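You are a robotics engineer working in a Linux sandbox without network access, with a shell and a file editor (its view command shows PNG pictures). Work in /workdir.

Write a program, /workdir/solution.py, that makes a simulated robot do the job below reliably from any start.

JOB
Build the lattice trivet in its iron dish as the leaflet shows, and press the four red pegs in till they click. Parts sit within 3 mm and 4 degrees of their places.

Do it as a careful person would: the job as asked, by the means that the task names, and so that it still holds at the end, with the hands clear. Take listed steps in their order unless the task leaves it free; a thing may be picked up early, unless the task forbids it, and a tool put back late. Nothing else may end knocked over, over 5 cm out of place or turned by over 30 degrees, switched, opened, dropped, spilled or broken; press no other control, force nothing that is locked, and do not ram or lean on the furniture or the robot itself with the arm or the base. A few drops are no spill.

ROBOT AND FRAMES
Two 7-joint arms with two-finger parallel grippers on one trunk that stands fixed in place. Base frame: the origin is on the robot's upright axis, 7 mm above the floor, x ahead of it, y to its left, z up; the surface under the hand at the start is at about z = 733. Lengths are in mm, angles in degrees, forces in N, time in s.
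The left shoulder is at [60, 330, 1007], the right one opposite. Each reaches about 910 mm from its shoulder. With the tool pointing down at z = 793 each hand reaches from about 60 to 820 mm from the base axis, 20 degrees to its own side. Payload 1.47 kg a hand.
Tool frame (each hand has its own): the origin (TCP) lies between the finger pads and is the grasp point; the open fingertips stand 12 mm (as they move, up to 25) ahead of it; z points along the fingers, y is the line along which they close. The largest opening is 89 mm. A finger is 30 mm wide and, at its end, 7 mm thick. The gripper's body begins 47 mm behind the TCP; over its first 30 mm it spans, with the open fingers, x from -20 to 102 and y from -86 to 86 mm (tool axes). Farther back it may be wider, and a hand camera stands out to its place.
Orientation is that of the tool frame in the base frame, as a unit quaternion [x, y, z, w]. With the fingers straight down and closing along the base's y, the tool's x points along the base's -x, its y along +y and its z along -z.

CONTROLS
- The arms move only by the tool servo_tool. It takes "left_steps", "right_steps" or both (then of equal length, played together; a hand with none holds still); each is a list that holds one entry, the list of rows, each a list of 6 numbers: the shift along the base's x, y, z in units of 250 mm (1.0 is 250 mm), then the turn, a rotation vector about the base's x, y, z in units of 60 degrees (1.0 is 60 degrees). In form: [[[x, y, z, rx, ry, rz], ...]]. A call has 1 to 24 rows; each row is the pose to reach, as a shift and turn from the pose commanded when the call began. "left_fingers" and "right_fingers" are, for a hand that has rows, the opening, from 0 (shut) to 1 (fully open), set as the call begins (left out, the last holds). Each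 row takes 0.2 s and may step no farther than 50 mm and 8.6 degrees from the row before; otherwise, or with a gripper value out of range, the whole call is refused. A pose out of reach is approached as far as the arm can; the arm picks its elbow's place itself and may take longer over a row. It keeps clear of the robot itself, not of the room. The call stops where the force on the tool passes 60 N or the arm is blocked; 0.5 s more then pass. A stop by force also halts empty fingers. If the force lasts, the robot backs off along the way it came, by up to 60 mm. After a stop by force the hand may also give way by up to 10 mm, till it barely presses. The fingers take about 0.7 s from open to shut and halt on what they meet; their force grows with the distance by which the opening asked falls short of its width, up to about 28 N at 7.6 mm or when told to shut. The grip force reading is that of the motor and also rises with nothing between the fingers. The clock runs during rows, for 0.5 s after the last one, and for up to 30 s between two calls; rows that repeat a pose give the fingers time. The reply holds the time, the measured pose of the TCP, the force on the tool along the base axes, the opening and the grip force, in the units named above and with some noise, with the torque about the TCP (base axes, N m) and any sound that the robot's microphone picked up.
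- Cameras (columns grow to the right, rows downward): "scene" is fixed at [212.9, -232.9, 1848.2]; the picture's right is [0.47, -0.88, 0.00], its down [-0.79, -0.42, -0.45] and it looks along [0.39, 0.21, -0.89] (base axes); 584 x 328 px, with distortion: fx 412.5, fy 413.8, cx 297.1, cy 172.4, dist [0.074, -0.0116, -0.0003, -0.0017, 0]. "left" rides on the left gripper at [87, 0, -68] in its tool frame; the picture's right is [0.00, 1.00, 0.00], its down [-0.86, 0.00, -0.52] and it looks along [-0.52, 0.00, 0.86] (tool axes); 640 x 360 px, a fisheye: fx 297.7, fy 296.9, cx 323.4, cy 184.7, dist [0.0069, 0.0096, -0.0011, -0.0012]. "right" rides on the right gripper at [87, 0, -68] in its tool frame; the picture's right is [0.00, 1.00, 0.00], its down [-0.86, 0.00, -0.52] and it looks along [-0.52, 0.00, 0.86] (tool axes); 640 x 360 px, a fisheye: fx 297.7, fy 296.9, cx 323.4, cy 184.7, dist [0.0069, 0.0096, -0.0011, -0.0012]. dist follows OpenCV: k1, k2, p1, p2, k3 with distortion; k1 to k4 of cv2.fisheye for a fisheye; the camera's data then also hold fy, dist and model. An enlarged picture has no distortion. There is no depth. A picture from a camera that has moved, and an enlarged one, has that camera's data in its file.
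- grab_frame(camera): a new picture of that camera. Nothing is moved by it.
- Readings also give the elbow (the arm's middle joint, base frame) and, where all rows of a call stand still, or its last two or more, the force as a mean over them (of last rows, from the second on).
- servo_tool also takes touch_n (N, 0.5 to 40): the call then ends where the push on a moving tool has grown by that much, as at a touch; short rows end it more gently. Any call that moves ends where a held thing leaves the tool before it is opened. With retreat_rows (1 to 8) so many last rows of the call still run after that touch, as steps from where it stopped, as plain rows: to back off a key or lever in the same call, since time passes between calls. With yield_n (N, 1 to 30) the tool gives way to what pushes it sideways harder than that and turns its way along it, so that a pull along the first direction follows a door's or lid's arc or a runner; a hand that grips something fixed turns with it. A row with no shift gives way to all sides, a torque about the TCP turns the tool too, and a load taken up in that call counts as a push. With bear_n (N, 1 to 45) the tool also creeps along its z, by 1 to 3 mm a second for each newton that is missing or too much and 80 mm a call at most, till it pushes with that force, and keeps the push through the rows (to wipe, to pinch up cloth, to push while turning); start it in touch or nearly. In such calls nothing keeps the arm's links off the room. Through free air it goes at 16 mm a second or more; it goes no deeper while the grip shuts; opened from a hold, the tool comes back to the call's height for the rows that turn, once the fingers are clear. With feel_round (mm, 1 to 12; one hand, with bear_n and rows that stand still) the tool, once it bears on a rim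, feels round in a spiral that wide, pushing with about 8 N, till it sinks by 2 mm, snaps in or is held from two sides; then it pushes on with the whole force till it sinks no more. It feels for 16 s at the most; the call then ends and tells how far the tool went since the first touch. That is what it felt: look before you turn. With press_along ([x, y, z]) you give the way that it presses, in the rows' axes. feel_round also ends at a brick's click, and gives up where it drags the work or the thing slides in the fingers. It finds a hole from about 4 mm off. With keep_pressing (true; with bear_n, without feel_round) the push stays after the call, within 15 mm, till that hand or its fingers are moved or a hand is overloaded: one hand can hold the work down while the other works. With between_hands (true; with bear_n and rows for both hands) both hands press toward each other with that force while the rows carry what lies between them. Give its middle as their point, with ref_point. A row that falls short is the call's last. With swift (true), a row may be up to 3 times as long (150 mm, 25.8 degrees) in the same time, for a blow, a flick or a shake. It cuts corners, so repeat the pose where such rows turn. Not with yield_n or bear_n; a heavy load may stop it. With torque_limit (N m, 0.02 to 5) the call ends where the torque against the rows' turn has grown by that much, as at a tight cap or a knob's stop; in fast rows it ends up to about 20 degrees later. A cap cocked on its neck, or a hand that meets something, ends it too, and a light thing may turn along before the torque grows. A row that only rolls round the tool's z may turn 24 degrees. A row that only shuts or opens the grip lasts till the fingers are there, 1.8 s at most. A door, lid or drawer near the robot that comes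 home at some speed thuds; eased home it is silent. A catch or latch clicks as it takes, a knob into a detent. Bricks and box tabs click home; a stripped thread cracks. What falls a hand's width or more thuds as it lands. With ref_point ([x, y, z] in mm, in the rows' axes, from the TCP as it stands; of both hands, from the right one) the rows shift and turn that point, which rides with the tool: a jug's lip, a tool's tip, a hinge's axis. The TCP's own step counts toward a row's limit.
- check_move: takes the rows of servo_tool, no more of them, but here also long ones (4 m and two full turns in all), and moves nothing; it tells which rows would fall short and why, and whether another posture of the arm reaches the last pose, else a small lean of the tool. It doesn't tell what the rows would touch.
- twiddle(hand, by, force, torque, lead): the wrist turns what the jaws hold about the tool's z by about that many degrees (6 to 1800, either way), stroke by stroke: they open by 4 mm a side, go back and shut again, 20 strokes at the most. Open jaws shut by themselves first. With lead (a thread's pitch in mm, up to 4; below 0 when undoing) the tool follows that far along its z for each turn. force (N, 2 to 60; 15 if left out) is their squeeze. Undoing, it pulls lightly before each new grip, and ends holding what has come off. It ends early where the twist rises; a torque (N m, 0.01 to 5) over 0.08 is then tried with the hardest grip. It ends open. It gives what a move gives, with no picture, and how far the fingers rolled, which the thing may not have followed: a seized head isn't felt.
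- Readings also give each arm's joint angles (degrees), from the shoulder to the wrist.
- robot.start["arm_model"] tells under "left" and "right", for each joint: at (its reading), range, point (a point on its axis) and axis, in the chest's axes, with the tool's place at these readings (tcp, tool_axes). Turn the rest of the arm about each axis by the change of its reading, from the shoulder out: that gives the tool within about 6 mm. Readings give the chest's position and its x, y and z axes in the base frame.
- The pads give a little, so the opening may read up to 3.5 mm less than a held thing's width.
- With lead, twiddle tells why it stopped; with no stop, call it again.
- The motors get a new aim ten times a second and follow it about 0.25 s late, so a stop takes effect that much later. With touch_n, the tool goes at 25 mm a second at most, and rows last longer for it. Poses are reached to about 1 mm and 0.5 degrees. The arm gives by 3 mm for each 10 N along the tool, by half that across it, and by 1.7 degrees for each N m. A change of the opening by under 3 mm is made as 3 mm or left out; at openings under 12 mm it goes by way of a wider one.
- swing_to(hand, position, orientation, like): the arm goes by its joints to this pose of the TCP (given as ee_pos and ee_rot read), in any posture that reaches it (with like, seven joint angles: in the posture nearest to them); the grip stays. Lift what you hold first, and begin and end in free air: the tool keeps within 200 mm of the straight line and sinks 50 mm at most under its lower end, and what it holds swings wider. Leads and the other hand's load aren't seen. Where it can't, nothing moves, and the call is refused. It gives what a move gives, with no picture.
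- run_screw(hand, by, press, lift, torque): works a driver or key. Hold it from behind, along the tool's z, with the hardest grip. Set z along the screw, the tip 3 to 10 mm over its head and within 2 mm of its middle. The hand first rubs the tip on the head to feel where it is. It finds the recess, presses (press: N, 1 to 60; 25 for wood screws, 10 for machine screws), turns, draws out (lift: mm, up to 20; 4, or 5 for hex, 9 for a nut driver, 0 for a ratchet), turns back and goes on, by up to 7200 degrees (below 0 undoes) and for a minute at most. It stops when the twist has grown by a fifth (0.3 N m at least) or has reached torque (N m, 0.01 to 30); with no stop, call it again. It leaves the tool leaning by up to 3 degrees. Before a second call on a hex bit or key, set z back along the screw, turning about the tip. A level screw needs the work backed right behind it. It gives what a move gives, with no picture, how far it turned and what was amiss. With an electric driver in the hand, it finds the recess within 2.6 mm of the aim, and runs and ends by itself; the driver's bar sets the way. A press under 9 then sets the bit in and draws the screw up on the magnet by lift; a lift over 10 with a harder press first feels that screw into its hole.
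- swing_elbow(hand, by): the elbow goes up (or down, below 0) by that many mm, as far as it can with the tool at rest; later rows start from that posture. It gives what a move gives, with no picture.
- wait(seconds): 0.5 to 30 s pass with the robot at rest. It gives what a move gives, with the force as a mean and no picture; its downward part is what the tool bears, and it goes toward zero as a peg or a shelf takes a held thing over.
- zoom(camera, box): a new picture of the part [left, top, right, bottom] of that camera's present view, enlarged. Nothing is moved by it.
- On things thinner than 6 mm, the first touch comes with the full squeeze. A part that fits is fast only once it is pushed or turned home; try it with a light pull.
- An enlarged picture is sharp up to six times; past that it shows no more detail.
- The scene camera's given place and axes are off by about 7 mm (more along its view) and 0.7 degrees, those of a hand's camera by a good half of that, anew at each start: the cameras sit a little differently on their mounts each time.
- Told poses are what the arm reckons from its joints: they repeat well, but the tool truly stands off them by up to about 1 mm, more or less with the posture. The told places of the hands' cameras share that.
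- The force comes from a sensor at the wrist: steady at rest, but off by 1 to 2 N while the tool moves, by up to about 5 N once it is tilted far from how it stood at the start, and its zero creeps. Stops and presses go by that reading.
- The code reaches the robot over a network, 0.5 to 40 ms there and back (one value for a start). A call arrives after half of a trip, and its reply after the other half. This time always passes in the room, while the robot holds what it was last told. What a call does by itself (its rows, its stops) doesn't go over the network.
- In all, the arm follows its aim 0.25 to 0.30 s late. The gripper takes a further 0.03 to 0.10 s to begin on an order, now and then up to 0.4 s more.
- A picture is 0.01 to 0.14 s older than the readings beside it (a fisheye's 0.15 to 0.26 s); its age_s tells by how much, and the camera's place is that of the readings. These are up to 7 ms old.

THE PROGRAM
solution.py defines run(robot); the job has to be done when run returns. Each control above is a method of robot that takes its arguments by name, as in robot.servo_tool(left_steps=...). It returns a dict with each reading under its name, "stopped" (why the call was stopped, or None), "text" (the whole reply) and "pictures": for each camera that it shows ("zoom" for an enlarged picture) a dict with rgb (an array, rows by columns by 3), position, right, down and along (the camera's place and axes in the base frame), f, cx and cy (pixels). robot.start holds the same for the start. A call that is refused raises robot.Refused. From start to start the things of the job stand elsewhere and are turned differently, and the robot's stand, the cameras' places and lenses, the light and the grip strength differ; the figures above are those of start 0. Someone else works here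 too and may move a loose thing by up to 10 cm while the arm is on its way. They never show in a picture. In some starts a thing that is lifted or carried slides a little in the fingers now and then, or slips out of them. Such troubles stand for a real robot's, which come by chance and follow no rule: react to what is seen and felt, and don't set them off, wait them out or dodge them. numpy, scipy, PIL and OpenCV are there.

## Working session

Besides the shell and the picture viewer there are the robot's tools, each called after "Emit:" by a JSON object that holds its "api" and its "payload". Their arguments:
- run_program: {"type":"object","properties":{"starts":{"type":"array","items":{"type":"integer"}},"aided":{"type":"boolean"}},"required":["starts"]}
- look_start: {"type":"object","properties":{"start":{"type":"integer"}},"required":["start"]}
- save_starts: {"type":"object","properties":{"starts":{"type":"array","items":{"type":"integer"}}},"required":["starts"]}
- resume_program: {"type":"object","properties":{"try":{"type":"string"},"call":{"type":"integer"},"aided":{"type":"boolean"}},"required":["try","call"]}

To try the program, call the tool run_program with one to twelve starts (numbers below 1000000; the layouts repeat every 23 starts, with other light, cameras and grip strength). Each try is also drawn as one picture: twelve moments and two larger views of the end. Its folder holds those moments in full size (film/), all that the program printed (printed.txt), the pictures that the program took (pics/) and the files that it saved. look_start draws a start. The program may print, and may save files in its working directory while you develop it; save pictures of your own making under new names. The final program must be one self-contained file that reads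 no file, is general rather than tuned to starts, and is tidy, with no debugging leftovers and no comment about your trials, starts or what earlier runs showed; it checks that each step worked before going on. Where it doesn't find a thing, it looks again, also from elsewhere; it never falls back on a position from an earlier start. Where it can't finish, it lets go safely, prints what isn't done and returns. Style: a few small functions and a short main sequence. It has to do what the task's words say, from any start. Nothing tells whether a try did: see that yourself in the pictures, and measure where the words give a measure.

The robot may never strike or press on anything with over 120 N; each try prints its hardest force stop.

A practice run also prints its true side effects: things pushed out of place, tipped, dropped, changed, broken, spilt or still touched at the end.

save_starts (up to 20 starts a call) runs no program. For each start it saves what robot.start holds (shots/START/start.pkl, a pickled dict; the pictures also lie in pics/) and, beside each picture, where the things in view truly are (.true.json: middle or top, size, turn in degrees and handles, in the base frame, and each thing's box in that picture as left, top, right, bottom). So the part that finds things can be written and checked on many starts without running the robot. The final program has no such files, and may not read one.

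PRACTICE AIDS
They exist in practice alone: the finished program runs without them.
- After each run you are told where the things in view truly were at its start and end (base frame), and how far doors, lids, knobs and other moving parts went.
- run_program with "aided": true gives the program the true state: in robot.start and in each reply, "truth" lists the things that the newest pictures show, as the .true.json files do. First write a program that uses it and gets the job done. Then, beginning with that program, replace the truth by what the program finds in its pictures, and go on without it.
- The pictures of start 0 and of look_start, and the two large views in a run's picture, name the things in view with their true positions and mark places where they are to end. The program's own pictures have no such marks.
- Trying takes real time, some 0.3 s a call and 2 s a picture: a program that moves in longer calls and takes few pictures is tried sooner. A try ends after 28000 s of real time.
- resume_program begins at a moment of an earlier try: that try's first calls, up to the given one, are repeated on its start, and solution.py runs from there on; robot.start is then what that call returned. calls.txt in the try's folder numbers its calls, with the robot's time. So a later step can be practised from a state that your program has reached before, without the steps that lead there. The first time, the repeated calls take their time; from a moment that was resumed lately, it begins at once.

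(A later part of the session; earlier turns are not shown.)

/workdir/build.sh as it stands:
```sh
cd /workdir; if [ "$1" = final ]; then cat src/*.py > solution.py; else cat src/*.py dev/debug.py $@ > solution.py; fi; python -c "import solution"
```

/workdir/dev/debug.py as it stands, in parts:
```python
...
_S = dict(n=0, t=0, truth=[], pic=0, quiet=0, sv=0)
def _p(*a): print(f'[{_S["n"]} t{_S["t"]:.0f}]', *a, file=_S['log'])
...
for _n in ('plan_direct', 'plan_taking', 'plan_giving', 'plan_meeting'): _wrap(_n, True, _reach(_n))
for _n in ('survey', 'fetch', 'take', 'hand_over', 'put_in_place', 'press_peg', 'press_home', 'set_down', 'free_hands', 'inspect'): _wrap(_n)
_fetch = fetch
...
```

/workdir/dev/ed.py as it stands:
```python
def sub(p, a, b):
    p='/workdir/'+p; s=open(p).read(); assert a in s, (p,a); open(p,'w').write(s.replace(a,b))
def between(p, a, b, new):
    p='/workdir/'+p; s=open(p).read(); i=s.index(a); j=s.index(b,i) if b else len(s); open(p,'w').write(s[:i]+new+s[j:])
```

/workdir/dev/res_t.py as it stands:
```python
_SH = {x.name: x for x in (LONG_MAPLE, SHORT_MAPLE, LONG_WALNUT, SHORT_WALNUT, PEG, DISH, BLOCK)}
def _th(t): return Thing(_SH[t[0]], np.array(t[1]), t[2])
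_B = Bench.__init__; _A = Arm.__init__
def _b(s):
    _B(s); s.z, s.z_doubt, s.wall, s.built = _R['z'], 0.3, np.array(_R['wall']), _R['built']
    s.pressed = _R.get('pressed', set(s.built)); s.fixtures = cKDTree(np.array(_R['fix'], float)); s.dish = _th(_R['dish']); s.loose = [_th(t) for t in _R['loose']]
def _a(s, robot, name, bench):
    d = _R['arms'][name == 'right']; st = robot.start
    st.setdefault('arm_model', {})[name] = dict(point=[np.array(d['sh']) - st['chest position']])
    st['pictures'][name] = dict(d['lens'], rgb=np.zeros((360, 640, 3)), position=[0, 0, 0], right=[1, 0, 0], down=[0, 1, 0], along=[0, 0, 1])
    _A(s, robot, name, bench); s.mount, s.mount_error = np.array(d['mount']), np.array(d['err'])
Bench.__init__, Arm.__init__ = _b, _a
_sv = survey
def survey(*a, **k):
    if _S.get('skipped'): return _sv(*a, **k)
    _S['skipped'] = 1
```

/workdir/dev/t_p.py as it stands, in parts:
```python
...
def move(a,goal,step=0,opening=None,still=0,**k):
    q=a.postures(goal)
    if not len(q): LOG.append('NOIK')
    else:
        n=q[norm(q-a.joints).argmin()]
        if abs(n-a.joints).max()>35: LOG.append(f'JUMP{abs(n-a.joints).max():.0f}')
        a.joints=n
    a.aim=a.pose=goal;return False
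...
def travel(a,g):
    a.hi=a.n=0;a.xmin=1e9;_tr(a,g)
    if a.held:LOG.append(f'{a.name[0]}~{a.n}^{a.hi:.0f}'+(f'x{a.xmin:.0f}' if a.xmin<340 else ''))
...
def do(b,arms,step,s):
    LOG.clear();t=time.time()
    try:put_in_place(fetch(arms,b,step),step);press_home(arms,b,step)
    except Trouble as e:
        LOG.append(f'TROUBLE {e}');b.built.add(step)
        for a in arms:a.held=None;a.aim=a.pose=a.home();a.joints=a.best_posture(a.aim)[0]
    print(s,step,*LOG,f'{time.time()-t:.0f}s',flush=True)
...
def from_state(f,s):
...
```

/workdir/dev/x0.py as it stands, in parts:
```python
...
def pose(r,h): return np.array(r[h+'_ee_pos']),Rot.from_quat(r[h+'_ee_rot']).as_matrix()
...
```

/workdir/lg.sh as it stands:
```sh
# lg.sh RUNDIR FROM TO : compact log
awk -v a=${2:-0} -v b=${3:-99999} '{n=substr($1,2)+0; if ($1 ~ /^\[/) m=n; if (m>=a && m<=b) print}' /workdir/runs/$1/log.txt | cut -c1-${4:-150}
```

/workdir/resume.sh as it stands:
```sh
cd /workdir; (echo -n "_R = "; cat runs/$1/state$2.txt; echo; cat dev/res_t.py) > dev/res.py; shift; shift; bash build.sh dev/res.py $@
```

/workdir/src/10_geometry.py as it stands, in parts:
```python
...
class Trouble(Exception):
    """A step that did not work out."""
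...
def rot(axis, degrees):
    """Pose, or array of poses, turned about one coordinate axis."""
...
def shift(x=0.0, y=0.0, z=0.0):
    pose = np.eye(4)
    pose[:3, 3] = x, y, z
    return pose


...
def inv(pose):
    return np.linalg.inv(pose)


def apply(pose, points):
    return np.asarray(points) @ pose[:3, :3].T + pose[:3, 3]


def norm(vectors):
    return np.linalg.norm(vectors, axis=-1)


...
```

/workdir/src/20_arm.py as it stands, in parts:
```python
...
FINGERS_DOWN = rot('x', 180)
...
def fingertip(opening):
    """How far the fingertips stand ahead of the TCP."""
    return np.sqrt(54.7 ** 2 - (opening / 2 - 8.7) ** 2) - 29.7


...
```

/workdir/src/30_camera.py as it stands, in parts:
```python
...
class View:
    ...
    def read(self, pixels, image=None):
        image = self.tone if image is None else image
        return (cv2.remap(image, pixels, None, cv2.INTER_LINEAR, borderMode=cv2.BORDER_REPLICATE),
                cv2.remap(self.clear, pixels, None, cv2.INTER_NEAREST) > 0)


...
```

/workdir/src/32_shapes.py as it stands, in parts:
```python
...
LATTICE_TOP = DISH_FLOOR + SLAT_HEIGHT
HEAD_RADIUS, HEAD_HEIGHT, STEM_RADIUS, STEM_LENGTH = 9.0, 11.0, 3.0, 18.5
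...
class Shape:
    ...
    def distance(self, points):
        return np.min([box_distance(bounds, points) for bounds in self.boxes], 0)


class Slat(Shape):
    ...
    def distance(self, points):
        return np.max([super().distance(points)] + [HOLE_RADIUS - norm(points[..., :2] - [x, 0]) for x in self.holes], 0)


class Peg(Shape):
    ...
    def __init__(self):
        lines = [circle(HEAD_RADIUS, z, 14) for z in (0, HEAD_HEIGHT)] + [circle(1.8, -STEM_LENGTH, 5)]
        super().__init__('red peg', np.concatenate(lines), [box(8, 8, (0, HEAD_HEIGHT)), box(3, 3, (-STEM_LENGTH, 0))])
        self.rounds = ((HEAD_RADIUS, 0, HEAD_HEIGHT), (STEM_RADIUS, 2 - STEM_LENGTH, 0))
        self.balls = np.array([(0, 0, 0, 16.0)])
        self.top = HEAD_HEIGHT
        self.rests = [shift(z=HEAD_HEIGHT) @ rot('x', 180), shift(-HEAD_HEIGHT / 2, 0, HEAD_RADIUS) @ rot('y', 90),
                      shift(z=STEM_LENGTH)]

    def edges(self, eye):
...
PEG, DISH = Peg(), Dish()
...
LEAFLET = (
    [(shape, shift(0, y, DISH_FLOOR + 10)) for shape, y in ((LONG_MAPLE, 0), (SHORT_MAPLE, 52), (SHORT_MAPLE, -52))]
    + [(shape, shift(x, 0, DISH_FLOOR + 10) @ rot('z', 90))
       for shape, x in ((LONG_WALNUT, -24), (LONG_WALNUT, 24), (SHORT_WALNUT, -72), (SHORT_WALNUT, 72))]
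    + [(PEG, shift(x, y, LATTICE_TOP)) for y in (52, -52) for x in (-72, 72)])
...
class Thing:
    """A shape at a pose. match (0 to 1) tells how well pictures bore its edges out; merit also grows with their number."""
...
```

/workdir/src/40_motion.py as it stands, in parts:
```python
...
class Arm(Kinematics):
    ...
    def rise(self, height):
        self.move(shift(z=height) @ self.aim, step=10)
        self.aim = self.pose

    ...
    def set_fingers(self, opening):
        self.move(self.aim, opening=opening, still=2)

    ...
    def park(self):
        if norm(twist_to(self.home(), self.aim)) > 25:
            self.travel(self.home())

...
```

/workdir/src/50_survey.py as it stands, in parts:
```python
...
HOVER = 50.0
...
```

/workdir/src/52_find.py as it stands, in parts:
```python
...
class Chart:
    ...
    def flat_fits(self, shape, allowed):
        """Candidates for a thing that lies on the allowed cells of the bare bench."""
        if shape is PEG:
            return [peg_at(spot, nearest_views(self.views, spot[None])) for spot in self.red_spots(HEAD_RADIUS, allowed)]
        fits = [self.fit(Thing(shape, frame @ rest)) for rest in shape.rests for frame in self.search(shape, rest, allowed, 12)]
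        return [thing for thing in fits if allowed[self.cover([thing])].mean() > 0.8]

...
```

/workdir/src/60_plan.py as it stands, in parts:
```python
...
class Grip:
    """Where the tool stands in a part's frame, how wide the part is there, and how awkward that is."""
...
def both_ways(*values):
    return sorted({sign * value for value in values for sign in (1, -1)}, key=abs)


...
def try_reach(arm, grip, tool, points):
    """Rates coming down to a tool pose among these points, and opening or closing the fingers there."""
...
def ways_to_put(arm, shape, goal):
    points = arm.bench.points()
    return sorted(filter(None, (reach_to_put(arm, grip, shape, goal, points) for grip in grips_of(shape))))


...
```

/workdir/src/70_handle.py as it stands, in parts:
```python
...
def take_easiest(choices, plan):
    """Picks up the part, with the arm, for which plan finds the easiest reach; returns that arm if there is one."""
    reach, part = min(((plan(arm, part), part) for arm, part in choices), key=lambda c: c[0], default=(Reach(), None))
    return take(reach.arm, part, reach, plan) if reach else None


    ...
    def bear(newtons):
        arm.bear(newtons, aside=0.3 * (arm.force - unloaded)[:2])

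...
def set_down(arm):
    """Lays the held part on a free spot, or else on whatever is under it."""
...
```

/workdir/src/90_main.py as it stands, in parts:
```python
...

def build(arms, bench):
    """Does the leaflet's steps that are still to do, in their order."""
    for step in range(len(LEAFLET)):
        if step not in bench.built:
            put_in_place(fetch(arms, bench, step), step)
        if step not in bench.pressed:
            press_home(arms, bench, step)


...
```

```bash
cd /workdir && bash lg.sh 025_start48 1020 1043 170 | grep -v "swing\|servo" | head -24; grep -h "  red peg \[" runs/025_start{46,47,49,51,53}/log.txt | awk '{k=$5 $6; if (!(k in s)) print; s[k]=1}' | grep -v "\-1\.\]" | cut -c1-130 | tail -22
```

```text
[1029 t1756] stock z 743.31 wall -667.0 -7.5 built [0, 1, 2, 3, 4, 5, 6, 7, 8] 17s
[1029 t1756]       dish [ 651. -218.  744.] 84 [-0. -0.  1.] m=0.57 [-0.4 -0.5  0.2 -0.3]
[1029 t1756]       red peg [ 599. -229.  780.] -99 [-1.  -0.  -0.1] m=0.80 [ -0.3  -1.9   0.8 -79.2]
[1029 t1756]       peg block [743.  64. 754.] 84 [0. 0. 1.] m=0.64 [-0.4 -0.4  0.4 -0.5]
[1029 t1756]       red peg [ 632. -213.  759.] 30 [-1.  -0.1  0.1] m=0.77 [-0.8 -1.9 -0.6 45.8]
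[1029 t1756] >> fetch [9]
[1029 t1756]   plan plan_direct left inf 0.3s 
[1029 t1756]   plan plan_direct left inf 0.2s 
[1029 t1756]   plan plan_direct right inf 1.9s 
[1029 t1756]   plan plan_direct right inf 1.8s 
[1029 t1756]   plan plan_giving left inf 0.2s 
[1029 t1756]   plan plan_giving left inf 0.1s 
[1029 t1756]   plan plan_giving right inf 0.0s 
[1029 t1756]   plan plan_giving right inf 0.0s 
[1029 t1756]   plan plan_taking left 11.1 0.4s (array([ 587., -246.,  800.]), array([ 0.23, -0.15, -0.96]), array([-20.,   0., -20.]), 6.0)
[1029 t1756]   plan plan_taking left inf 0.1s 
[1029 t1756]   plan plan_taking right 5.1 0.4s (array([ 592., -247.,  801.]), array([-0.01, -0.07, -1.  ]), array([ 20.,   0., -20.]), 6.0)
[1029 t1756]   plan plan_taking right inf 0.6s 
[1029 t1756] >> take []
[1034 t1792]   fit 164 look_at_part red peg 1 m=0.70 [ 0.5 -0.6  0.   0.  -0.  -0.1] err [  0.2  -2.5   0.8 -79.2]
[1039 t1800] >> set_down []
[1042 t1808]   plan plan_direct left inf 0.2s 
[1042 t1808]   plan plan_direct right inf 1.8s 
[1042 t1808]   plan plan_giving left inf 0.0s 
[363 t623]       red peg [594. -76. 748.] 36 [-0.9 -0.1  0.4] m=0.74 [-0.7 -0.9 -0.4 81.8]
[511 t889]       red peg [594. -77. 748.] 35 [-0.9 -0.1  0.4] m=0.79 [-0.9 -0.9 -0.4 79.1]
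[878 t1566]       red peg [593. -77. 748.] 29 [-0.9 -0.1  0.4] m=0.74 [-1.  -0.1 -0.3 72.6]
[683 t1151]       red peg [588. -95. 757.] 175 [-1.  0. -0.] m=0.80 [-0.4 -0.5  1.4 69.4]
[828 t1395]       red peg [ 690. -337.  766.] -32 [-1.  0.  0.] m=0.67 [  1.3   2.4   3.7 -18.7]
[350 t589]       red peg [ 559. -191.  753.] -110 [-1.   0.1  0.1] m=0.69 [  0.4   0.3   0.7 -13.7]
[474 t870]       red peg [775.  29. 749.] -178 [-0.1 -0.1 -1. ] m=0.78 [ -0.3   0.5   2.1 -18.3]
[474 t870]       red peg [422.  65. 745.] -119 [-1. -0. -0.] m=0.76 [-0.4 -1.2  0.4 89. ]
[474 t870]       red peg [ 560. -194.  753.] 19 [-1.  -0.  -0.1] m=0.68 [ 0.8 -0.4  1.4 77. ]
[544 t987]       red peg [423.  65. 745.] -119 [-1. -0. -0.] m=0.76 [-0.4 -1.3  0.4 88.7]
[723 t1354]       red peg [ 561. -178.  753.] -12 [-1.  0. -0.] m=0.69 [ 0.7  0.4  1.4 58.5]
[845 t1607]       red peg [ 643. -108.  757.] -30 [-0.8 -0.1 -0.6] m=0.64 [  0.8  -1.7   1.2 -81. ]
[968 t1870]       red peg [ 640. -105.  757.] -30 [-0.8 -0.1 -0.6] m=0.65 [  0.4  -0.9   1.  -80.9]
[1092 t2113]       red peg [ 557. -174.  771.] -1 [-0.9  0.1 -0.3] m=0.51 [-2.5 -0.2 20.  68.1]
[354 t613]       red peg [556. -81. 764.] 138 [-1. -0. -0.] m=0.62 [  0.3   0.5   0.  -81.4]
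[739 t1313]       red peg [555. -81. 765.] -174 [-1. -0. -0.] m=0.67 [ -0.7   0.4   0.7 -33. ]
[358 t628]       red peg [542. -60. 753.] 89 [-1.  -0.   0.3] m=0.77 [ 0.5 -1.7  0.4 70.7]
[538 t1012]       red peg [535. -61. 753.] -175 [-1.  0. -0.] m=0.77 [ 0.2 -1.2  0.   9.4]
[787 t1556]       red peg [ 630. -248.  744.] 29 [-0.3  0.1  1. ] m=0.52 [ 60.1 -64.5 -21.   44.7]
[857 t1677]       red peg [537. -61. 767.] 94 [-1.  0.  0.] m=0.58 [  1.5  -1.2  14.3 -81.8]
```

```bash
cd /workdir && bash lg.sh 025_start48 1039 1044 170 | head -30; cat > /tmp/t.py <<'EOF'
exec(open('/workdir/dev/t_p.py').read())
b,arms=from_state('/workdir/runs/025_start48/state1029.txt',48)
g=b.dish.pose@LEAFLET[9][1]; print(g[:3,3],[len(ways_to_put(a,PEG,g)) for a in arms]); do(b,arms,9,48); print([t.pose for t in b.loose])
EOF
python /tmp/t.py
```

```text
[1039 t1800]     servo r  [ 592.6 -248.   851.2] F [0.  0.8 0.1] w 6.1  
[1039 t1800] >> set_down []
[1040 t1804]     servo r {'touch_n': 3} [ 592.5 -248.1  800.7] F [-0.2  0.5  0.3] w 6.1  the force on the tool change
[1041 t1806]     servo r {'right_fingers': 17} [ 592.5 -248.1  800.7] F [-0.3  0.6  0.1] w 16.9  
[1042 t1808]     servo r  [ 592.4 -247.6  851. ] F [-0.3  0.8 -0.2] w 16.9  
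[1042 t1808]   plan plan_direct left inf 0.2s 
[1042 t1808]   plan plan_direct right inf 1.8s 
[1042 t1808]   plan plan_giving left inf 0.0s 
[1042 t1808]   plan plan_giving right inf 0.3s 
[1042 t1808]   plan plan_taking left inf 0.1s 
[1042 t1808]   plan plan_taking right inf 0.5s 
[1042 t1808]   plan plan_direct left inf 0.2s 
[1042 t1808]   plan plan_direct right inf 1.8s 
[1042 t1808]   plan plan_giving left inf 0.1s 
[1042 t1808]   plan plan_giving right inf 0.3s 
[1042 t1808]   plan plan_taking left inf 0.1s 
[1042 t1808]   plan plan_taking right inf 0.6s 
[1042 t1808] TROUBLE no hand can bring a red peg to its place
Setback: no hand can bring a red peg to its place.
[1042 t1808] >> free_hands []
[ 694.36 -294.76  770.88] [0, 12]
48 9 take r [ 599. -229.] c5.1 lean4 x20 setdown TROUBLE no hand can bring a red peg to its place 18s
[array([[  0.11,  -0.99,   0.  , 742.63],
       [  0.99,   0.11,  -0.  ,  63.56],
       [  0.  ,   0.  ,   1.  , 754.36],
       [  0.  ,   0.  ,   0.  ,   1.  ]]), array([[   0.11,   -0.95,    0.28,  632.27],
       [   0.07,    0.29,    0.95, -213.33],
       [  -0.99,   -0.09,    0.09,  758.8 ],
       [   0.  ,    0.  ,    0.  ,    1.  ]])]
```

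```bash
cd /workdir && cat > /tmp/e.py <<'EOF'
exec(open('/workdir/dev/ed.py').read())
sub('src/32_shapes.py','''        self.rests = [shift(z=HEAD_HEIGHT) @ rot('x', 180), shift(-HEAD_HEIGHT / 2, 0, HEAD_RADIUS) @ rot('y', 90),
                      shift(z=STEM_LENGTH)]
''','''        lying = shift(-HEAD_HEIGHT / 2, 0, HEAD_RADIUS) @ rot('y', 90)
        self.rests = [shift(z=HEAD_HEIGHT) @ rot('x', 180), lying, lying @ rot('z', 180), shift(z=STEM_LENGTH)]
''')
EOF
python /tmp/e.py; cat > src/80_fish.py <<'EOF'
# ---------------------------------------------------------------- pegs that have fallen into the lattice

# The lattice's gaps in the dish, each as a frame at the top of one wall with y leading away from that wall.
GAPS = [half @ shift(x, y, LATTICE_TOP) @ rot('z', turn) for half in rot('z', [0, 180])
        for xs, ys, turn in (((-48, 0, 48), (60,), 0), ((-64, -16, 80), (-26, 26), -90)) for x in xs for y in ys]
SCOOP = Grip(shift(0, 27.5, fingertip(38) - 10) @ FINGERS_DOWN, 2 * STEM_RADIUS, play=32)


def lift_out(arms, bench, step):
    """Takes a slat out of the lattice again and lays it aside."""
    shape, place = LEAFLET[step]
    bench.built.discard(step)
    bench.pressed.discard(step)
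    bench.loose.append(Thing(shape, bench.dish.pose @ place))
    arm = take_easiest(itertools.product(arms, bench.loose[-1:]), plan_taking)
    if not arm:
        raise Trouble(f'the {shape.name} cannot be lifted out')
    set_down(arm)


def scoop(arms, bench, gap):
    """Reaches into a gap with one finger along its wall, drawing a peg that lies there aside, and grasps that peg."""
    reach = min(try_reach(arm, SCOOP, bench.dish.pose @ gap @ SCOOP.pose @ half, bench.fixtures.data)
                for arm in arms for half in rot('z', [0, 180]))
    if not reach:
        raise Trouble('no hand reaches the gap that a peg fell into')
    arm, in_dish = reach.arm, inv(bench.dish.pose) @ reach.tool
    arm.other.park()
    arm.set_fingers(SCOOP.opening)
    arm.travel(shift(z=HOVER) @ reach.tool)
    for sideways in (0, 0, 1.2, -1.2, 0, 2, -2):
        tool = look_at_dish(arm) @ in_dish @ shift(sideways)
        arm.move(shift(z=15) @ tool, opening=SCOOP.opening, touch_n=4)
        arm.move(shift(z=-4) @ tool, step=1.5, touch_n=3)
        if arm.pose[2, 3] > tool[2, 3] + 3:
            arm.bear(2, aside=16 * (bench.dish.pose @ gap)[:2, 1])
        else:
            arm.set_fingers(0)
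        arm.rise(HOVER)
        if STEM_RADIUS < arm.opening < SCOOP.opening - 3:
            arm.grip = Grip(inv(PEG.rests[1]) @ shift(z=fingertip(arm.opening) + 6) @ FINGERS_DOWN, arm.opening)
            arm.held = Thing(PEG, inv(arm.grip.pose))
            return arm
    raise Trouble('a peg cannot be got out of the lattice')


def clear_lattice(arms, bench):
    """Brings a peg that lies in a gap of the lattice back to the bench; tells whether there was one."""
    for peg in (part for part in bench.loose if part.shape is PEG):
        head = apply(inv(bench.dish.pose) @ peg.pose, [0, 0, HEAD_HEIGHT / 2])
        if norm(head[:2]) < 113 and head[2] < LATTICE_TOP:
            gap = min(GAPS, key=lambda gap: norm(apply(gap, [0, 20, 0]) - head))
            for step, (shape, place) in enumerate(LEAFLET):
                if step in bench.built and Thing(shape, place).distance(apply(gap, [0, 40, -5])) < 0:
                    lift_out(arms, bench, step)
            bench.lifted = PEG
            set_down(scoop(arms, bench, gap))
            return True
    return False


EOF
cat > /tmp/e.py <<'EOF'
exec(open('/workdir/dev/ed.py').read())
sub('src/80_fish.py','''bench; tells whether there was one."""''','''bench."""''')
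sub('src/80_fish.py','''            return True
    return False
''','''            raise Trouble('a peg had to be fished out of the lattice')
''')
sub('src/90_main.py','''            build(arms, bench)
''','''            clear_lattice(arms, bench)
            build(arms, bench)
''')
sub('dev/debug.py',"'inspect')","'inspect', 'scoop', 'lift_out')")
EOF
python /tmp/e.py; cat > dev/x4.py <<'EOF'
def _pegs(arm):
    b = arm.bench
    for o in _S['truth']:
        p = apply(inv(b.dish.pose), o['centre'])
        if 'red peg' in o['name'] and o.get('tilt', 0) > 5: _p('   PEG', p.round(), o.get('tilt'))
_lad = look_at_dish
def look_at_dish(arm):
    r = _lad(arm); _pegs(arm); return r
def free_hands(arms): raise SystemError('stop')
EOF
ls runs/025_start{46,47,49,51,53}/state* | sed 's/runs.025_start//; s/.txt//; s/state//' | tr '\n' ' '; bash resume.sh 025_start46 363 dev/x4.py
```

```text
46/100 46/128 46/156 46/183 46/209 46/235 46/264 46/363 46/415 46/511 46/562 46/612 46/678 46/74 46/746 46/812 46/878 47/1008 47/1074 47/1140 47/124 47/150 47/176 47/285 47/312 47/338 47/414 47/441 47/539 47/588 47/683 47/71 47/731 47/828 47/876 47/942 47/98 49/1092 49/123 49/149 49/175 49/201 49/227 49/253 49/350 49/474 49/544 49/601 49/70 49/723 49/845 49/968 49/97 51/125 51/152 51/178 51/204 51/231 51/258 51/354 51/405 51/501 51/554 51/607 51/673 51/71 51/739 51/805 51/871 51/98 53/100 53/127 53/154 53/180 53/207 53/233 53/260 53/358 53/413 53/538 53/663 53/73 53/787 53/857 
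```

Emit:
{"api": "resume_program", "payload": {"try": "025_start46", "call": 363, "aided": true}}

```text
start 46: the program ran to its end; ended at 694 s after 45 calls; force stops 0; side effects: none; picture: runs/027_start46/film.png
truly, at the start (base frame, mm): short maple slat middle [532.0, 251.0, 743.0], turned -74.0 degrees; long maple slat middle [633.0, 277.0, 743.0], turned -85.0 degrees; short maple slat middle [431.0, 119.0, 743.0], turned -106.0 degrees; short walnut slat middle [641.0, -288.0, 743.0], turned -68.0 degrees; long walnut slat middle [450.0, -263.0, 743.0], turned -50.0 degrees; long walnut slat middle [714.0, -324.0, 743.0], turned -82.0 degrees; short walnut slat middle [890.0, -340.0, 743.0], turned 117.0 degrees; red peg middle [574.0, 303.0, 747.0], turned -122.0 degrees; red peg middle [759.0, 404.0, 747.0], turned 171.0 degrees; red peg middle [781.0, 337.0, 747.0], turned -30.0 degrees; red peg middle [403.0, -16.0, 747.0], turned 129.0 degrees; trivet dish middle [667.0, -25.0, 741.0], turned -85.0 degrees; peg block middle [700.0, 269.0, 751.0], turned -85.0 degrees; setting wheel middle [507.0, 483.0, 738.0], turned -85.0 degrees
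truly, at the end (base frame, mm): short maple slat middle [719.0, -20.0, 750.0], turned -85.0 degrees; long maple slat middle [667.0, -24.0, 750.0], turned -85.0 degrees; short maple slat middle [615.0, -28.0, 750.0], turned -85.0 degrees; short walnut slat middle [673.0, -95.0, 750.0], turned 5.0 degrees; long walnut slat middle [669.0, -47.0, 750.0], turned 4.0 degrees; long walnut slat middle [665.0, 0.0, 750.0], turned -175.0 degrees; short walnut slat middle [661.0, 48.0, 750.0], turned -176.0 degrees; red peg middle [574.0, 303.0, 747.0], turned -122.0 degrees; red peg middle [759.0, 404.0, 747.0], turned 171.0 degrees; red peg middle [781.0, 337.0, 747.0], turned -30.0 degrees; red peg middle [575.0, -81.0, 749.0], turned 162.0 degrees; trivet dish middle [667.0, -25.0, 741.0], turned -85.0 degrees; leaflet middle [938.0, -24.0, 865.0], turned -87.0 degrees; peg block middle [700.0, 269.0, 751.0], turned -85.0 degrees
s): raise SystemError('stop')
                          ^^^^^^^^^^^^^^^^^^^^^^^^^
SystemError: stop

[44 t694] END judge 190.9 mm 1.0 deg pegs z [-7.2 -7.2 -7.2 -7.2]
```

```bash
cd /workdir && cat > dev/last.sh <<'EOF'
cd /workdir; d=$(ls -d runs/* | tail -1); sed "s/, 'press_along': \[0, 0, -1\]//; s/the force on the tool change/TOUCH/; s/  */ /g" $d/log.txt | grep -v "swing\|look_at_dish long" | cut -c1-${2:-120} | head -${1:-60}
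EOF
bash dev/last.sh
```

```text
[0 t0] >> scoop []
[1 t625] servo l {'left_fingers': 38} [ 740.9 384.8 1045.9] F [-0.4 0.5 -0.1] w 38.1 
[4 t627] fit 1 look_at_dish dish 8 m=0.47 [-0.2 1.4 -0.6 -0. -0. -0.1] err [-0.3 1.7 0.2 0.3]
[4 t627] PEG [334. 62. 14.] 180
[4 t627] PEG [ 417. -132. 14.] 180
[4 t627] PEG [ 348. -147. 14.] 180
[4 t627] PEG [-47. 79. 14.] 69
[5 t630] servo l {'touch_n': 4, 'left_fingers': 38} [584.7 -79.3 788.7] F [0. 0.3 0.2] w 38.1 
[6 t632] servo l {'touch_n': 3} [584.3 -79.6 778.2] F [ 0.1 0.2 -0.1] w 38.1 TOUCH
[7 t634] servo l {'bear_n': 2} [570.7 -79.4 783.1] F [2.8 1.6 2.9] w 38.4 
[8 t636] servo l [568.5 -81. 831. ] F [0.1 0.3 0.1] w 38.1 
[10 t637] fit 3 look_at_dish dish 8 m=0.51 [ 0.2 -1.4 -0.2 -0.4 0.2 -1. ] err [-0.2 0.3 0.1 -0.7]
[10 t637] PEG [334. 68. 14.] 180
[10 t637] PEG [ 421. -124. 14.] 180
[10 t637] PEG [ 352. -141. 14.] 180
[10 t637] PEG [-47. 81. 16.] 92
[11 t640] servo l {'touch_n': 4, 'left_fingers': 38} [583.3 -78.8 787.9] F [0.2 0.1 0.1] w 38.1 
[12 t642] servo l {'touch_n': 3} [583.6 -79. 783.6] F [-0.1 0.2 0.7] w 38.1 TOUCH
[13 t644] servo l {'bear_n': 2} [567.7 -80.2 781.6] F [0.1 0.6 2.6] w 38.1 
[14 t646] servo l [567.3 -79.6 831.3] F [ 0.1 0.2 -0.1] w 38.1 
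[16 t647] fit 5 look_at_dish dish 8 m=0.49 [ 0.1 1.2 -0.4 -0.1 0. 0.3] err [-0. 1.5 -0.1 -0.4]
[16 t647] PEG [333. 67. 14.] 180
[16 t647] PEG [ 419. -126. 14.] 180
[16 t647] PEG [ 350. -142. 14.] 180
[16 t647] PEG [-49. 80. 16.] 92
[17 t649] servo l {'touch_n': 4, 'left_fingers': 38} [583.6 -79.3 787.6] F [-0.1 0. 0.1] w 38.1 
[18 t651] servo l {'touch_n': 3} [584.1 -80.2 783.9] F [0. 0.2 0.6] w 38.1 TOUCH
[19 t653] servo l {'bear_n': 2} [568. -81. 781.7] F [-0.2 0.8 2.7] w 38.1 
[20 t655] servo l [567.7 -81.1 830.8] F [0.1 0.2 0.2] w 38.1 
[22 t656] fit 7 look_at_dish dish 8 m=0.56 [-0.3 -0.4 -0.2 -0.1 0. 0.1] err [-0.4 1.1 0.1 -0.3]
[22 t656] PEG [333. 65. 14.] 180
[22 t656] PEG [ 419. -127. 14.] 180
[22 t656] PEG [ 350. -144. 14.] 180
[22 t656] PEG [-49. 80. 16.] 92
[23 t659] servo l {'touch_n': 4, 'left_fingers': 38} [583.6 -77.7 788.5] F [-0.1 -0.3 0. ] w 38.1 
[24 t661] servo l {'touch_n': 3} [584.1 -77.8 783.9] F [-0.1 0.3 0.9] w 38.1 TOUCH
[25 t663] servo l {'bear_n': 2} [567.8 -79.2 781.8] F [-0.3 0.1 2.2] w 38.1 
[26 t665] servo l [567.6 -79. 831.1] F [ 0.2 0.2 -0.2] w 38.1 
[28 t666] fit 9 look_at_dish dish 8 m=0.52 [-0.2 0.3 -0.2 -0.2 0. -0.2] err [-0.5 1.4 0.1 -0.5]
[28 t666] PEG [333. 66. 14.] 180
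[28 t666] PEG [ 419. -126. 14.] 180
[28 t666] PEG [ 350. -143. 14.] 180
[28 t666] PEG [-49. 80. 16.] 92
[29 t669] servo l {'touch_n': 4, 'left_fingers': 38} [582.9 -78.1 787.7] F [ 0. 0.1 -0.1] w 38.1 
[30 t671] servo l {'touch_n': 3} [583.3 -78.3 776.8] F [0.2 0.4 0. ] w 38.1 TOUCH
[31 t674] servo l {'bear_n': 2} [567.4 -79.3 777.5] F [1. 0. 2.4] w 38.1 
[32 t675] servo l [566.7 -79.4 826.3] F [0.1 0.2 0. ] w 38.1 
[34 t676] fit 11 look_at_dish dish 8 m=0.48 [ 0. -0.1 -0.2 -0.1 0. 0. ] err [-0.5 1.3 0.1 -0.4]
[34 t676] PEG [333. 66. 14.] 180
[34 t676] PEG [ 419. -126. 14.] 180
[34 t676] PEG [ 350. -143. 14.] 180
[34 t676] PEG [-50. 96. 16.] 94
[35 t679] servo l {'touch_n': 4, 'left_fingers': 38} [583.7 -80.2 789.1] F [0.1 0.1 0. ] w 38.1 
[36 t681] servo l {'touch_n': 3} [583.6 -80.8 783.6] F [-0.1 0.2 0.7] w 38.1 TOUCH
[37 t683] servo l {'bear_n': 2} [567.4 -81.6 775.9] F [0. 0.2 0.2] w 38.1 
[38 t685] servo l [568. -81.8 826. ] F [0.1 0.2 0.1] w 38.1 
[40 t686] fit 13 look_at_dish dish 8 m=0.52 [ 0. 0.3 -0.3 -0. -0. 0.1] err [-0.5 1.6 -0. -0.3]
[40 t686] PEG [333. 66. 14.] 180
[40 t686] PEG [ 419. -127. 14.] 180
[40 t686] PEG [ 350. -143. 14.] 180
```

```bash
cd /workdir && cat > /tmp/e.py <<'EOF'
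exec(open('/workdir/dev/ed.py').read())
between('src/80_fish.py','GAPS = ','SCOOP = ','''GAPS = [half @ shift(x, y, LATTICE_TOP) @ rot('z', -90)
        for half in rot('z', [0, 180]) for x in (-64, -16, 80) for y in both_ways(26, 80, 92)]
''')
sub('src/80_fish.py','(0, 0, 1.2, -1.2, 0, 2, -2)','(0, 0, 1.5, -1.5, 0, 0)')
sub('dev/x4.py',"o.get('tilt', 0) > 5:","o.get('tilt', 0) > 5 and norm(p) < 130:")
sub('dev/last.sh','look_at_dish long','fit \\|plan \\|servo . \\[\\|touch_n.: 4')
EOF
python /tmp/e.py; bash resume.sh 025_start46 363 dev/x4.py
```

```text
(no output)
```

Emit:
{"api": "resume_program", "payload": {"try": "025_start46", "call": 363, "aided": true}}

```text
start 46: the program ran to its end; ended at 700 s after 53 calls; force stops 0; side effects: none; picture: runs/028_start46/film.png
truly, at the start (base frame, mm): short maple slat middle [532.0, 251.0, 743.0], turned -74.0 degrees; long maple slat middle [633.0, 277.0, 743.0], turned -85.0 degrees; short maple slat middle [431.0, 119.0, 743.0], turned -106.0 degrees; short walnut slat middle [641.0, -288.0, 743.0], turned -68.0 degrees; long walnut slat middle [450.0, -263.0, 743.0], turned -50.0 degrees; long walnut slat middle [714.0, -324.0, 743.0], turned -82.0 degrees; short walnut slat middle [890.0, -340.0, 743.0], turned 117.0 degrees; red peg middle [574.0, 303.0, 747.0], turned -122.0 degrees; red peg middle [759.0, 404.0, 747.0], turned 171.0 degrees; red peg middle [781.0, 337.0, 747.0], turned -30.0 degrees; red peg middle [403.0, -16.0, 747.0], turned 129.0 degrees; trivet dish middle [667.0, -25.0, 741.0], turned -85.0 degrees; peg block middle [700.0, 269.0, 751.0], turned -85.0 degrees; setting wheel middle [507.0, 483.0, 738.0], turned -85.0 degrees
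truly, at the end (base frame, mm): short maple slat middle [720.0, -21.0, 750.0], turned -85.0 degrees; long maple slat middle [668.0, -24.0, 750.0], turned -85.0 degrees; short maple slat middle [616.0, -28.0, 750.0], turned -85.0 degrees; short walnut slat middle [674.0, -96.0, 750.0], turned 3.0 degrees; long walnut slat middle [401.0, 91.0, 743.0], turned 60.0 degrees; long walnut slat middle [665.0, -1.0, 750.0], turned -177.0 degrees; short walnut slat middle [661.0, 47.0, 750.0], turned -177.0 degrees; red peg middle [574.0, 303.0, 747.0], turned -122.0 degrees; red peg middle [759.0, 404.0, 747.0], turned 171.0 degrees; red peg middle [781.0, 337.0, 747.0], turned -30.0 degrees; red peg middle [590.0, -69.0, 749.0], turned 99.0 degrees; trivet dish middle [667.0, -25.0, 741.0], turned -85.0 degrees; thumb nut middle [499.0, 539.0, 739.0], turned -85.0 degrees; setting wheel middle [507.0, 483.0, 738.0], turned -85.0 degrees; thumb nut middle [494.0, 595.0, 739.0], turned -85.0 degrees; burr spindle middle [561.0, 616.0, 798.0], turned -85.0 degrees
s): raise SystemError('stop')
                          ^^^^^^^^^^^^^^^^^^^^^^^^^
SystemError: stop

[52 t700] END judge 171.8 mm 2.0 deg pegs z [-7.2 -7.2 -7.2 -7.2]
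```

```bash
cd /workdir && bash dev/last.sh; bash resume.sh 025_start47 828 dev/x4.py
```

```text
[0 t0] >> lift_out [3]
[0 t0] >> take []
[2 t629] servo r {'right_fingers': 40} [ 380. -319.3 962.6] F [ 0.2 -0.3 -0.4] w 40.0 
[6 t634] servo r {'right_fingers': 27} [695.1 -45.8 821.5] F [0.3 0.1 0. ] w 26.9 
[9 t638] servo r {'right_fingers': 0} [695.3 -45.7 771.7] F [ 0.5 -0.3 -0.2] w 16.0 
[10 t640] >> set_down []
[12 t647] servo r {'touch_n': 3} [413.4 113.1 764.7] F [0.5 0.1 0. ] w 16.0 TOUCH
[13 t648] servo r {'right_fingers': 27} [413.4 113.2 764.7] F [ 0.5 -0.1 -0.2] w 27.2 
[14 t650] >> scoop []
[15 t652] servo r {'right_fingers': 38} [413.1 112.1 815.2] F [ 0.2 0. -0.3] w 38.1 
[18 t654] PEG [-41. 80. 16.] 92
[20 t659] servo r {'touch_n': 3} [591.3 -67.2 775.7] F [0.2 0.1 0.8] w 38.1 TOUCH
[21 t660] servo r {'right_fingers': 0} [592.8 -65.5 781.5] F [-0.4 -0.1 7.7] w 0.0 
[24 t662] PEG [-37. 81. 16.] 92
[26 t666] servo r {'touch_n': 3} [590.8 -66.3 775.7] F [0.4 0.4 0.5] w 38.1 TOUCH
[27 t668] servo r {'right_fingers': 0} [591.9 -66. 781.1] F [0. 0.3 7.3] w 0.0 
[30 t670] PEG [-35. 81. 16.] 92
[32 t674] servo r {'touch_n': 3} [592. -66.2 776.1] F [ 0.2 -0.1 0.3] w 38.1 TOUCH
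[33 t676] servo r {'right_fingers': 0} [593.9 -64.5 781.5] F [-0.1 0.6 7.2] w 0.0 
[36 t678] PEG [-33. 81. 16.] 92
[38 t682] servo r {'touch_n': 3} [588.9 -67.3 774.9] F [ 0.2 -0.1 0.4] w 38.1 TOUCH
[39 t683] servo r {'right_fingers': 0} [591.3 -66. 781.3] F [-0.3 -0.3 7.7] w 0.0 
[42 t685] PEG [-39. 81. 16.] 92
[44 t690] servo r {'touch_n': 3} [591.3 -66.6 775.9] F [0.3 0.1 0.6] w 38.1 TOUCH
[45 t691] servo r {'right_fingers': 0} [592.9 -65.1 781.1] F [-0.1 -0.2 6.9] w 0.0 
[48 t693] PEG [-33. 81. 16.] 92
[50 t697] servo r {'touch_n': 3} [590.9 -67.2 775.6] F [ 0.1 -0.2 0.1] w 38.1 TOUCH
[51 t699] servo r {'right_fingers': 0} [592.3 -66.1 781.1] F [-0.5 0. 7.4] w 0.0 
[52 t700] TROUBLE a peg cannot be got out of the lattice
Setback: a peg cannot be got out of the lattice.
Traceback (most recent call last):
 File "solution.py", line 1665, in run
 try: _run(_Robot(robot))
 ~~~~^^^^^^^^^^^^^^^
 File "solution.py", line 1555, in run
 free_hands(arms)
 ~~~~~~~~~~^^^^^^
 File "solution.py", line 1698, in free_hands
 def free_hands(arms): raise SystemError('stop')
 ^^^^^^^^^^^^^^^^^^^^^^^^^
SystemError: stop
[52 t700] errors [[-0.9, 1.1, 0.0, 0.0], [0.6, 1.1, 0.0, 0.0], [-1.5, 0.9, 0.0, 0.0], [-0.1, 0.1, 0.0, 2.0], [-48.1, 0.1
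[52 t700] END judge 171.8 mm 2.0 deg pegs z [-7.2 -7.2 -7.2 -7.2]
[52 t700] END cpu 5
```

Emit:
{"api": "resume_program", "payload": {"try": "025_start47", "call": 828, "aided": true}}

```text
start 47: the program ran to its end; ended at 1498 s after 56 calls; force stops 0; side effects: none; picture: runs/029_start47/film.png
truly, at the start (base frame, mm): short maple slat middle [595.0, 42.0, 757.0], turned 85.0 degrees; long maple slat middle [693.0, 10.0, 757.0], turned -100.0 degrees; short maple slat middle [492.0, -19.0, 757.0], turned -103.0 degrees; short walnut slat middle [532.0, -583.0, 757.0], turned -78.0 degrees; long walnut slat middle [386.0, -443.0, 757.0], turned -38.0 degrees; long walnut slat middle [750.0, -592.0, 757.0], turned 23.0 degrees; short walnut slat middle [627.0, -591.0, 757.0], turned -101.0 degrees; red peg middle [874.0, -11.0, 762.0], turned 164.0 degrees; red peg middle [638.0, 87.0, 762.0], turned 140.0 degrees; red peg middle [866.0, 16.0, 762.0], turned -144.0 degrees; red peg middle [468.0, -194.0, 762.0], turned 149.0 degrees; thumb nut middle [692.0, 414.0, 754.0], turned -101.0 degrees; thumb nut middle [703.0, 468.0, 754.0], turned -101.0 degrees; thumb nut middle [681.0, 359.0, 754.0], turned -101.0 degrees; trivet dish middle [670.0, -285.0, 756.0], turned -101.0 degrees; thumb nut middle [670.0, 304.0, 754.0], turned -101.0 degrees
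truly, at the end (base frame, mm): short maple slat middle [722.0, -294.0, 764.0], turned 79.0 degrees; long maple slat middle [671.0, -284.0, 764.0], turned -101.0 degrees; short maple slat middle [620.0, -274.0, 764.0], turned -101.0 degrees; short walnut slat middle [657.0, -355.0, 764.0], turned -11.0 degrees; long walnut slat middle [438.0, 70.0, 757.0], turned -180.0 degrees; long walnut slat middle [675.0, -260.0, 764.0], turned -11.0 degrees; short walnut slat middle [685.0, -213.0, 764.0], turned -11.0 degrees; red peg middle [874.0, -11.0, 762.0], turned 164.0 degrees; red peg middle [689.0, -337.0, 763.0], turned 175.0 degrees; red peg middle [633.0, -204.0, 771.0], turned 59.0 degrees; red peg middle [605.0, -345.0, 771.0], turned -113.0 degrees; trivet dish middle [670.0, -285.0, 756.0], turned -101.0 degrees; leaflet middle [925.0, -301.0, 880.0], turned -106.0 degrees; peg block middle [786.0, -12.0, 765.0], turned -101.0 degrees; thumb nut middle [692.0, 414.0, 754.0], turned -101.0 degrees; thumb nut middle [703.0, 468.0, 754.0], turned -101.0 degrees
s): raise SystemError('stop')
                          ^^^^^^^^^^^^^^^^^^^^^^^^^
SystemError: stop

[55 t1498] END judge 103.8 mm 0.0 deg pegs z [ 0.8 -7.2  0.8  0.8]
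```

```bash
cd /workdir && bash dev/last.sh
```

```text
[0 t0] >> lift_out [3]
[0 t0] >> take []
[2 t1405] servo r {'right_fingers': 40} [ 380.1 -495.4 978.5] F [-0.1 -0.1 0.6] w 40.0 
[6 t1410] servo r {'right_fingers': 27} [ 636.1 -301.7 846.8] F [-0.6 0.8 0.4] w 26.8 
[9 t1415] servo r {'right_fingers': 0} [ 635.4 -300.2 796.6] F [-0.7 0.5 0.5] w 16.0 
[10 t1417] >> set_down []
[15 t1432] servo r {'touch_n': 3} [470.5 70.5 789.2] F [ 0.4 -0.7 1.1] w 16.0 TOUCH
[16 t1433] servo r {'right_fingers': 27} [470.5 70.5 789.2] F [ 0.4 -0.8 0.9] w 26.8 
[17 t1435] >> scoop []
[18 t1436] servo r {'right_fingers': 38} [470.5 70.5 839.2] F [ 0.3 -0.5 0.8] w 38.0 
[21 t1439] PEG [-49. -27. 14.] 78
[23 t1443] servo r {'touch_n': 3} [ 690.6 -325.3 798. ] F [-0.2 0. 1.2] w 38.0 TOUCH
[24 t1446] servo r {'bear_n': 2} [ 693.3 -308.7 794.2] F [-0.2 -0.1 0.7] w 38.0 
[27 t1449] PEG [-49. -28. 15.] 92
[29 t1454] servo r {'touch_n': 3} [ 690.5 -324.9 796.5] F [-0.2 -0.1 1.1] w 38.0 TOUCH
[30 t1456] servo r {'bear_n': 2} [ 693.7 -308.6 795.7] F [0.1 0.5 2.6] w 38.0 
[33 t1459] PEG [-49. -27. 15.] 92
[35 t1464] servo r {'touch_n': 3} [ 692.4 -324.8 796.1] F [-0.2 -0.1 1.3] w 38.0 TOUCH
[36 t1466] servo r {'bear_n': 2} [ 694.9 -309.2 793.4] F [-0.1 0. 0.7] w 38.0 
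[39 t1469] PEG [-48. -28. 15.] 92
[41 t1474] servo r {'touch_n': 3} [ 689.6 -324.5 796.6] F [-0.2 0. 1.2] w 38.0 TOUCH
[42 t1476] servo r {'bear_n': 2} [ 692.5 -308.7 792.3] F [0.1 0. 0.8] w 38.0 
[45 t1479] PEG [-48. -28. 15.] 92
[47 t1484] servo r {'touch_n': 3} [ 690.6 -324.8 796.7] F [0.1 0.1 1.1] w 38.0 TOUCH
[48 t1486] servo r {'bear_n': 2} [ 693. -309.3 792.2] F [0.1 0. 0.7] w 38.0 
[51 t1489] PEG [-49. -28. 15.] 92
[53 t1494] servo r {'touch_n': 3} [ 691.2 -324.9 796.3] F [0.2 0. 1.5] w 38.0 TOUCH
[54 t1496] servo r {'bear_n': 2} [ 694. -309.5 792.7] F [0.2 0. 0.8] w 38.0 
[55 t1498] TROUBLE a peg cannot be got out of the lattice
Setback: a peg cannot be got out of the lattice.
Traceback (most recent call last):
 File "solution.py", line 1665, in run
 try: _run(_Robot(robot))
 ~~~~^^^^^^^^^^^^^^^
 File "solution.py", line 1555, in run
 free_hands(arms)
 ~~~~~~~~~~^^^^^^
 File "solution.py", line 1698, in free_hands
 def free_hands(arms): raise SystemError('stop')
 ^^^^^^^^^^^^^^^^^^^^^^^^^
SystemError: stop
[55 t1498] errors [[-1.2, 0.8, 0.0, 0.0], [-1.1, 0.8, 0.0, 0.0], [-1.3, 0.8, 0.0, 0.0], [-1.5, 0.1, 0.0, 0.0], [-49.5, 0
[55 t1498] END judge 103.8 mm 0.0 deg pegs z [ 0.8 -7.2 0.8 0.8]
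[55 t1498] END cpu 15
```

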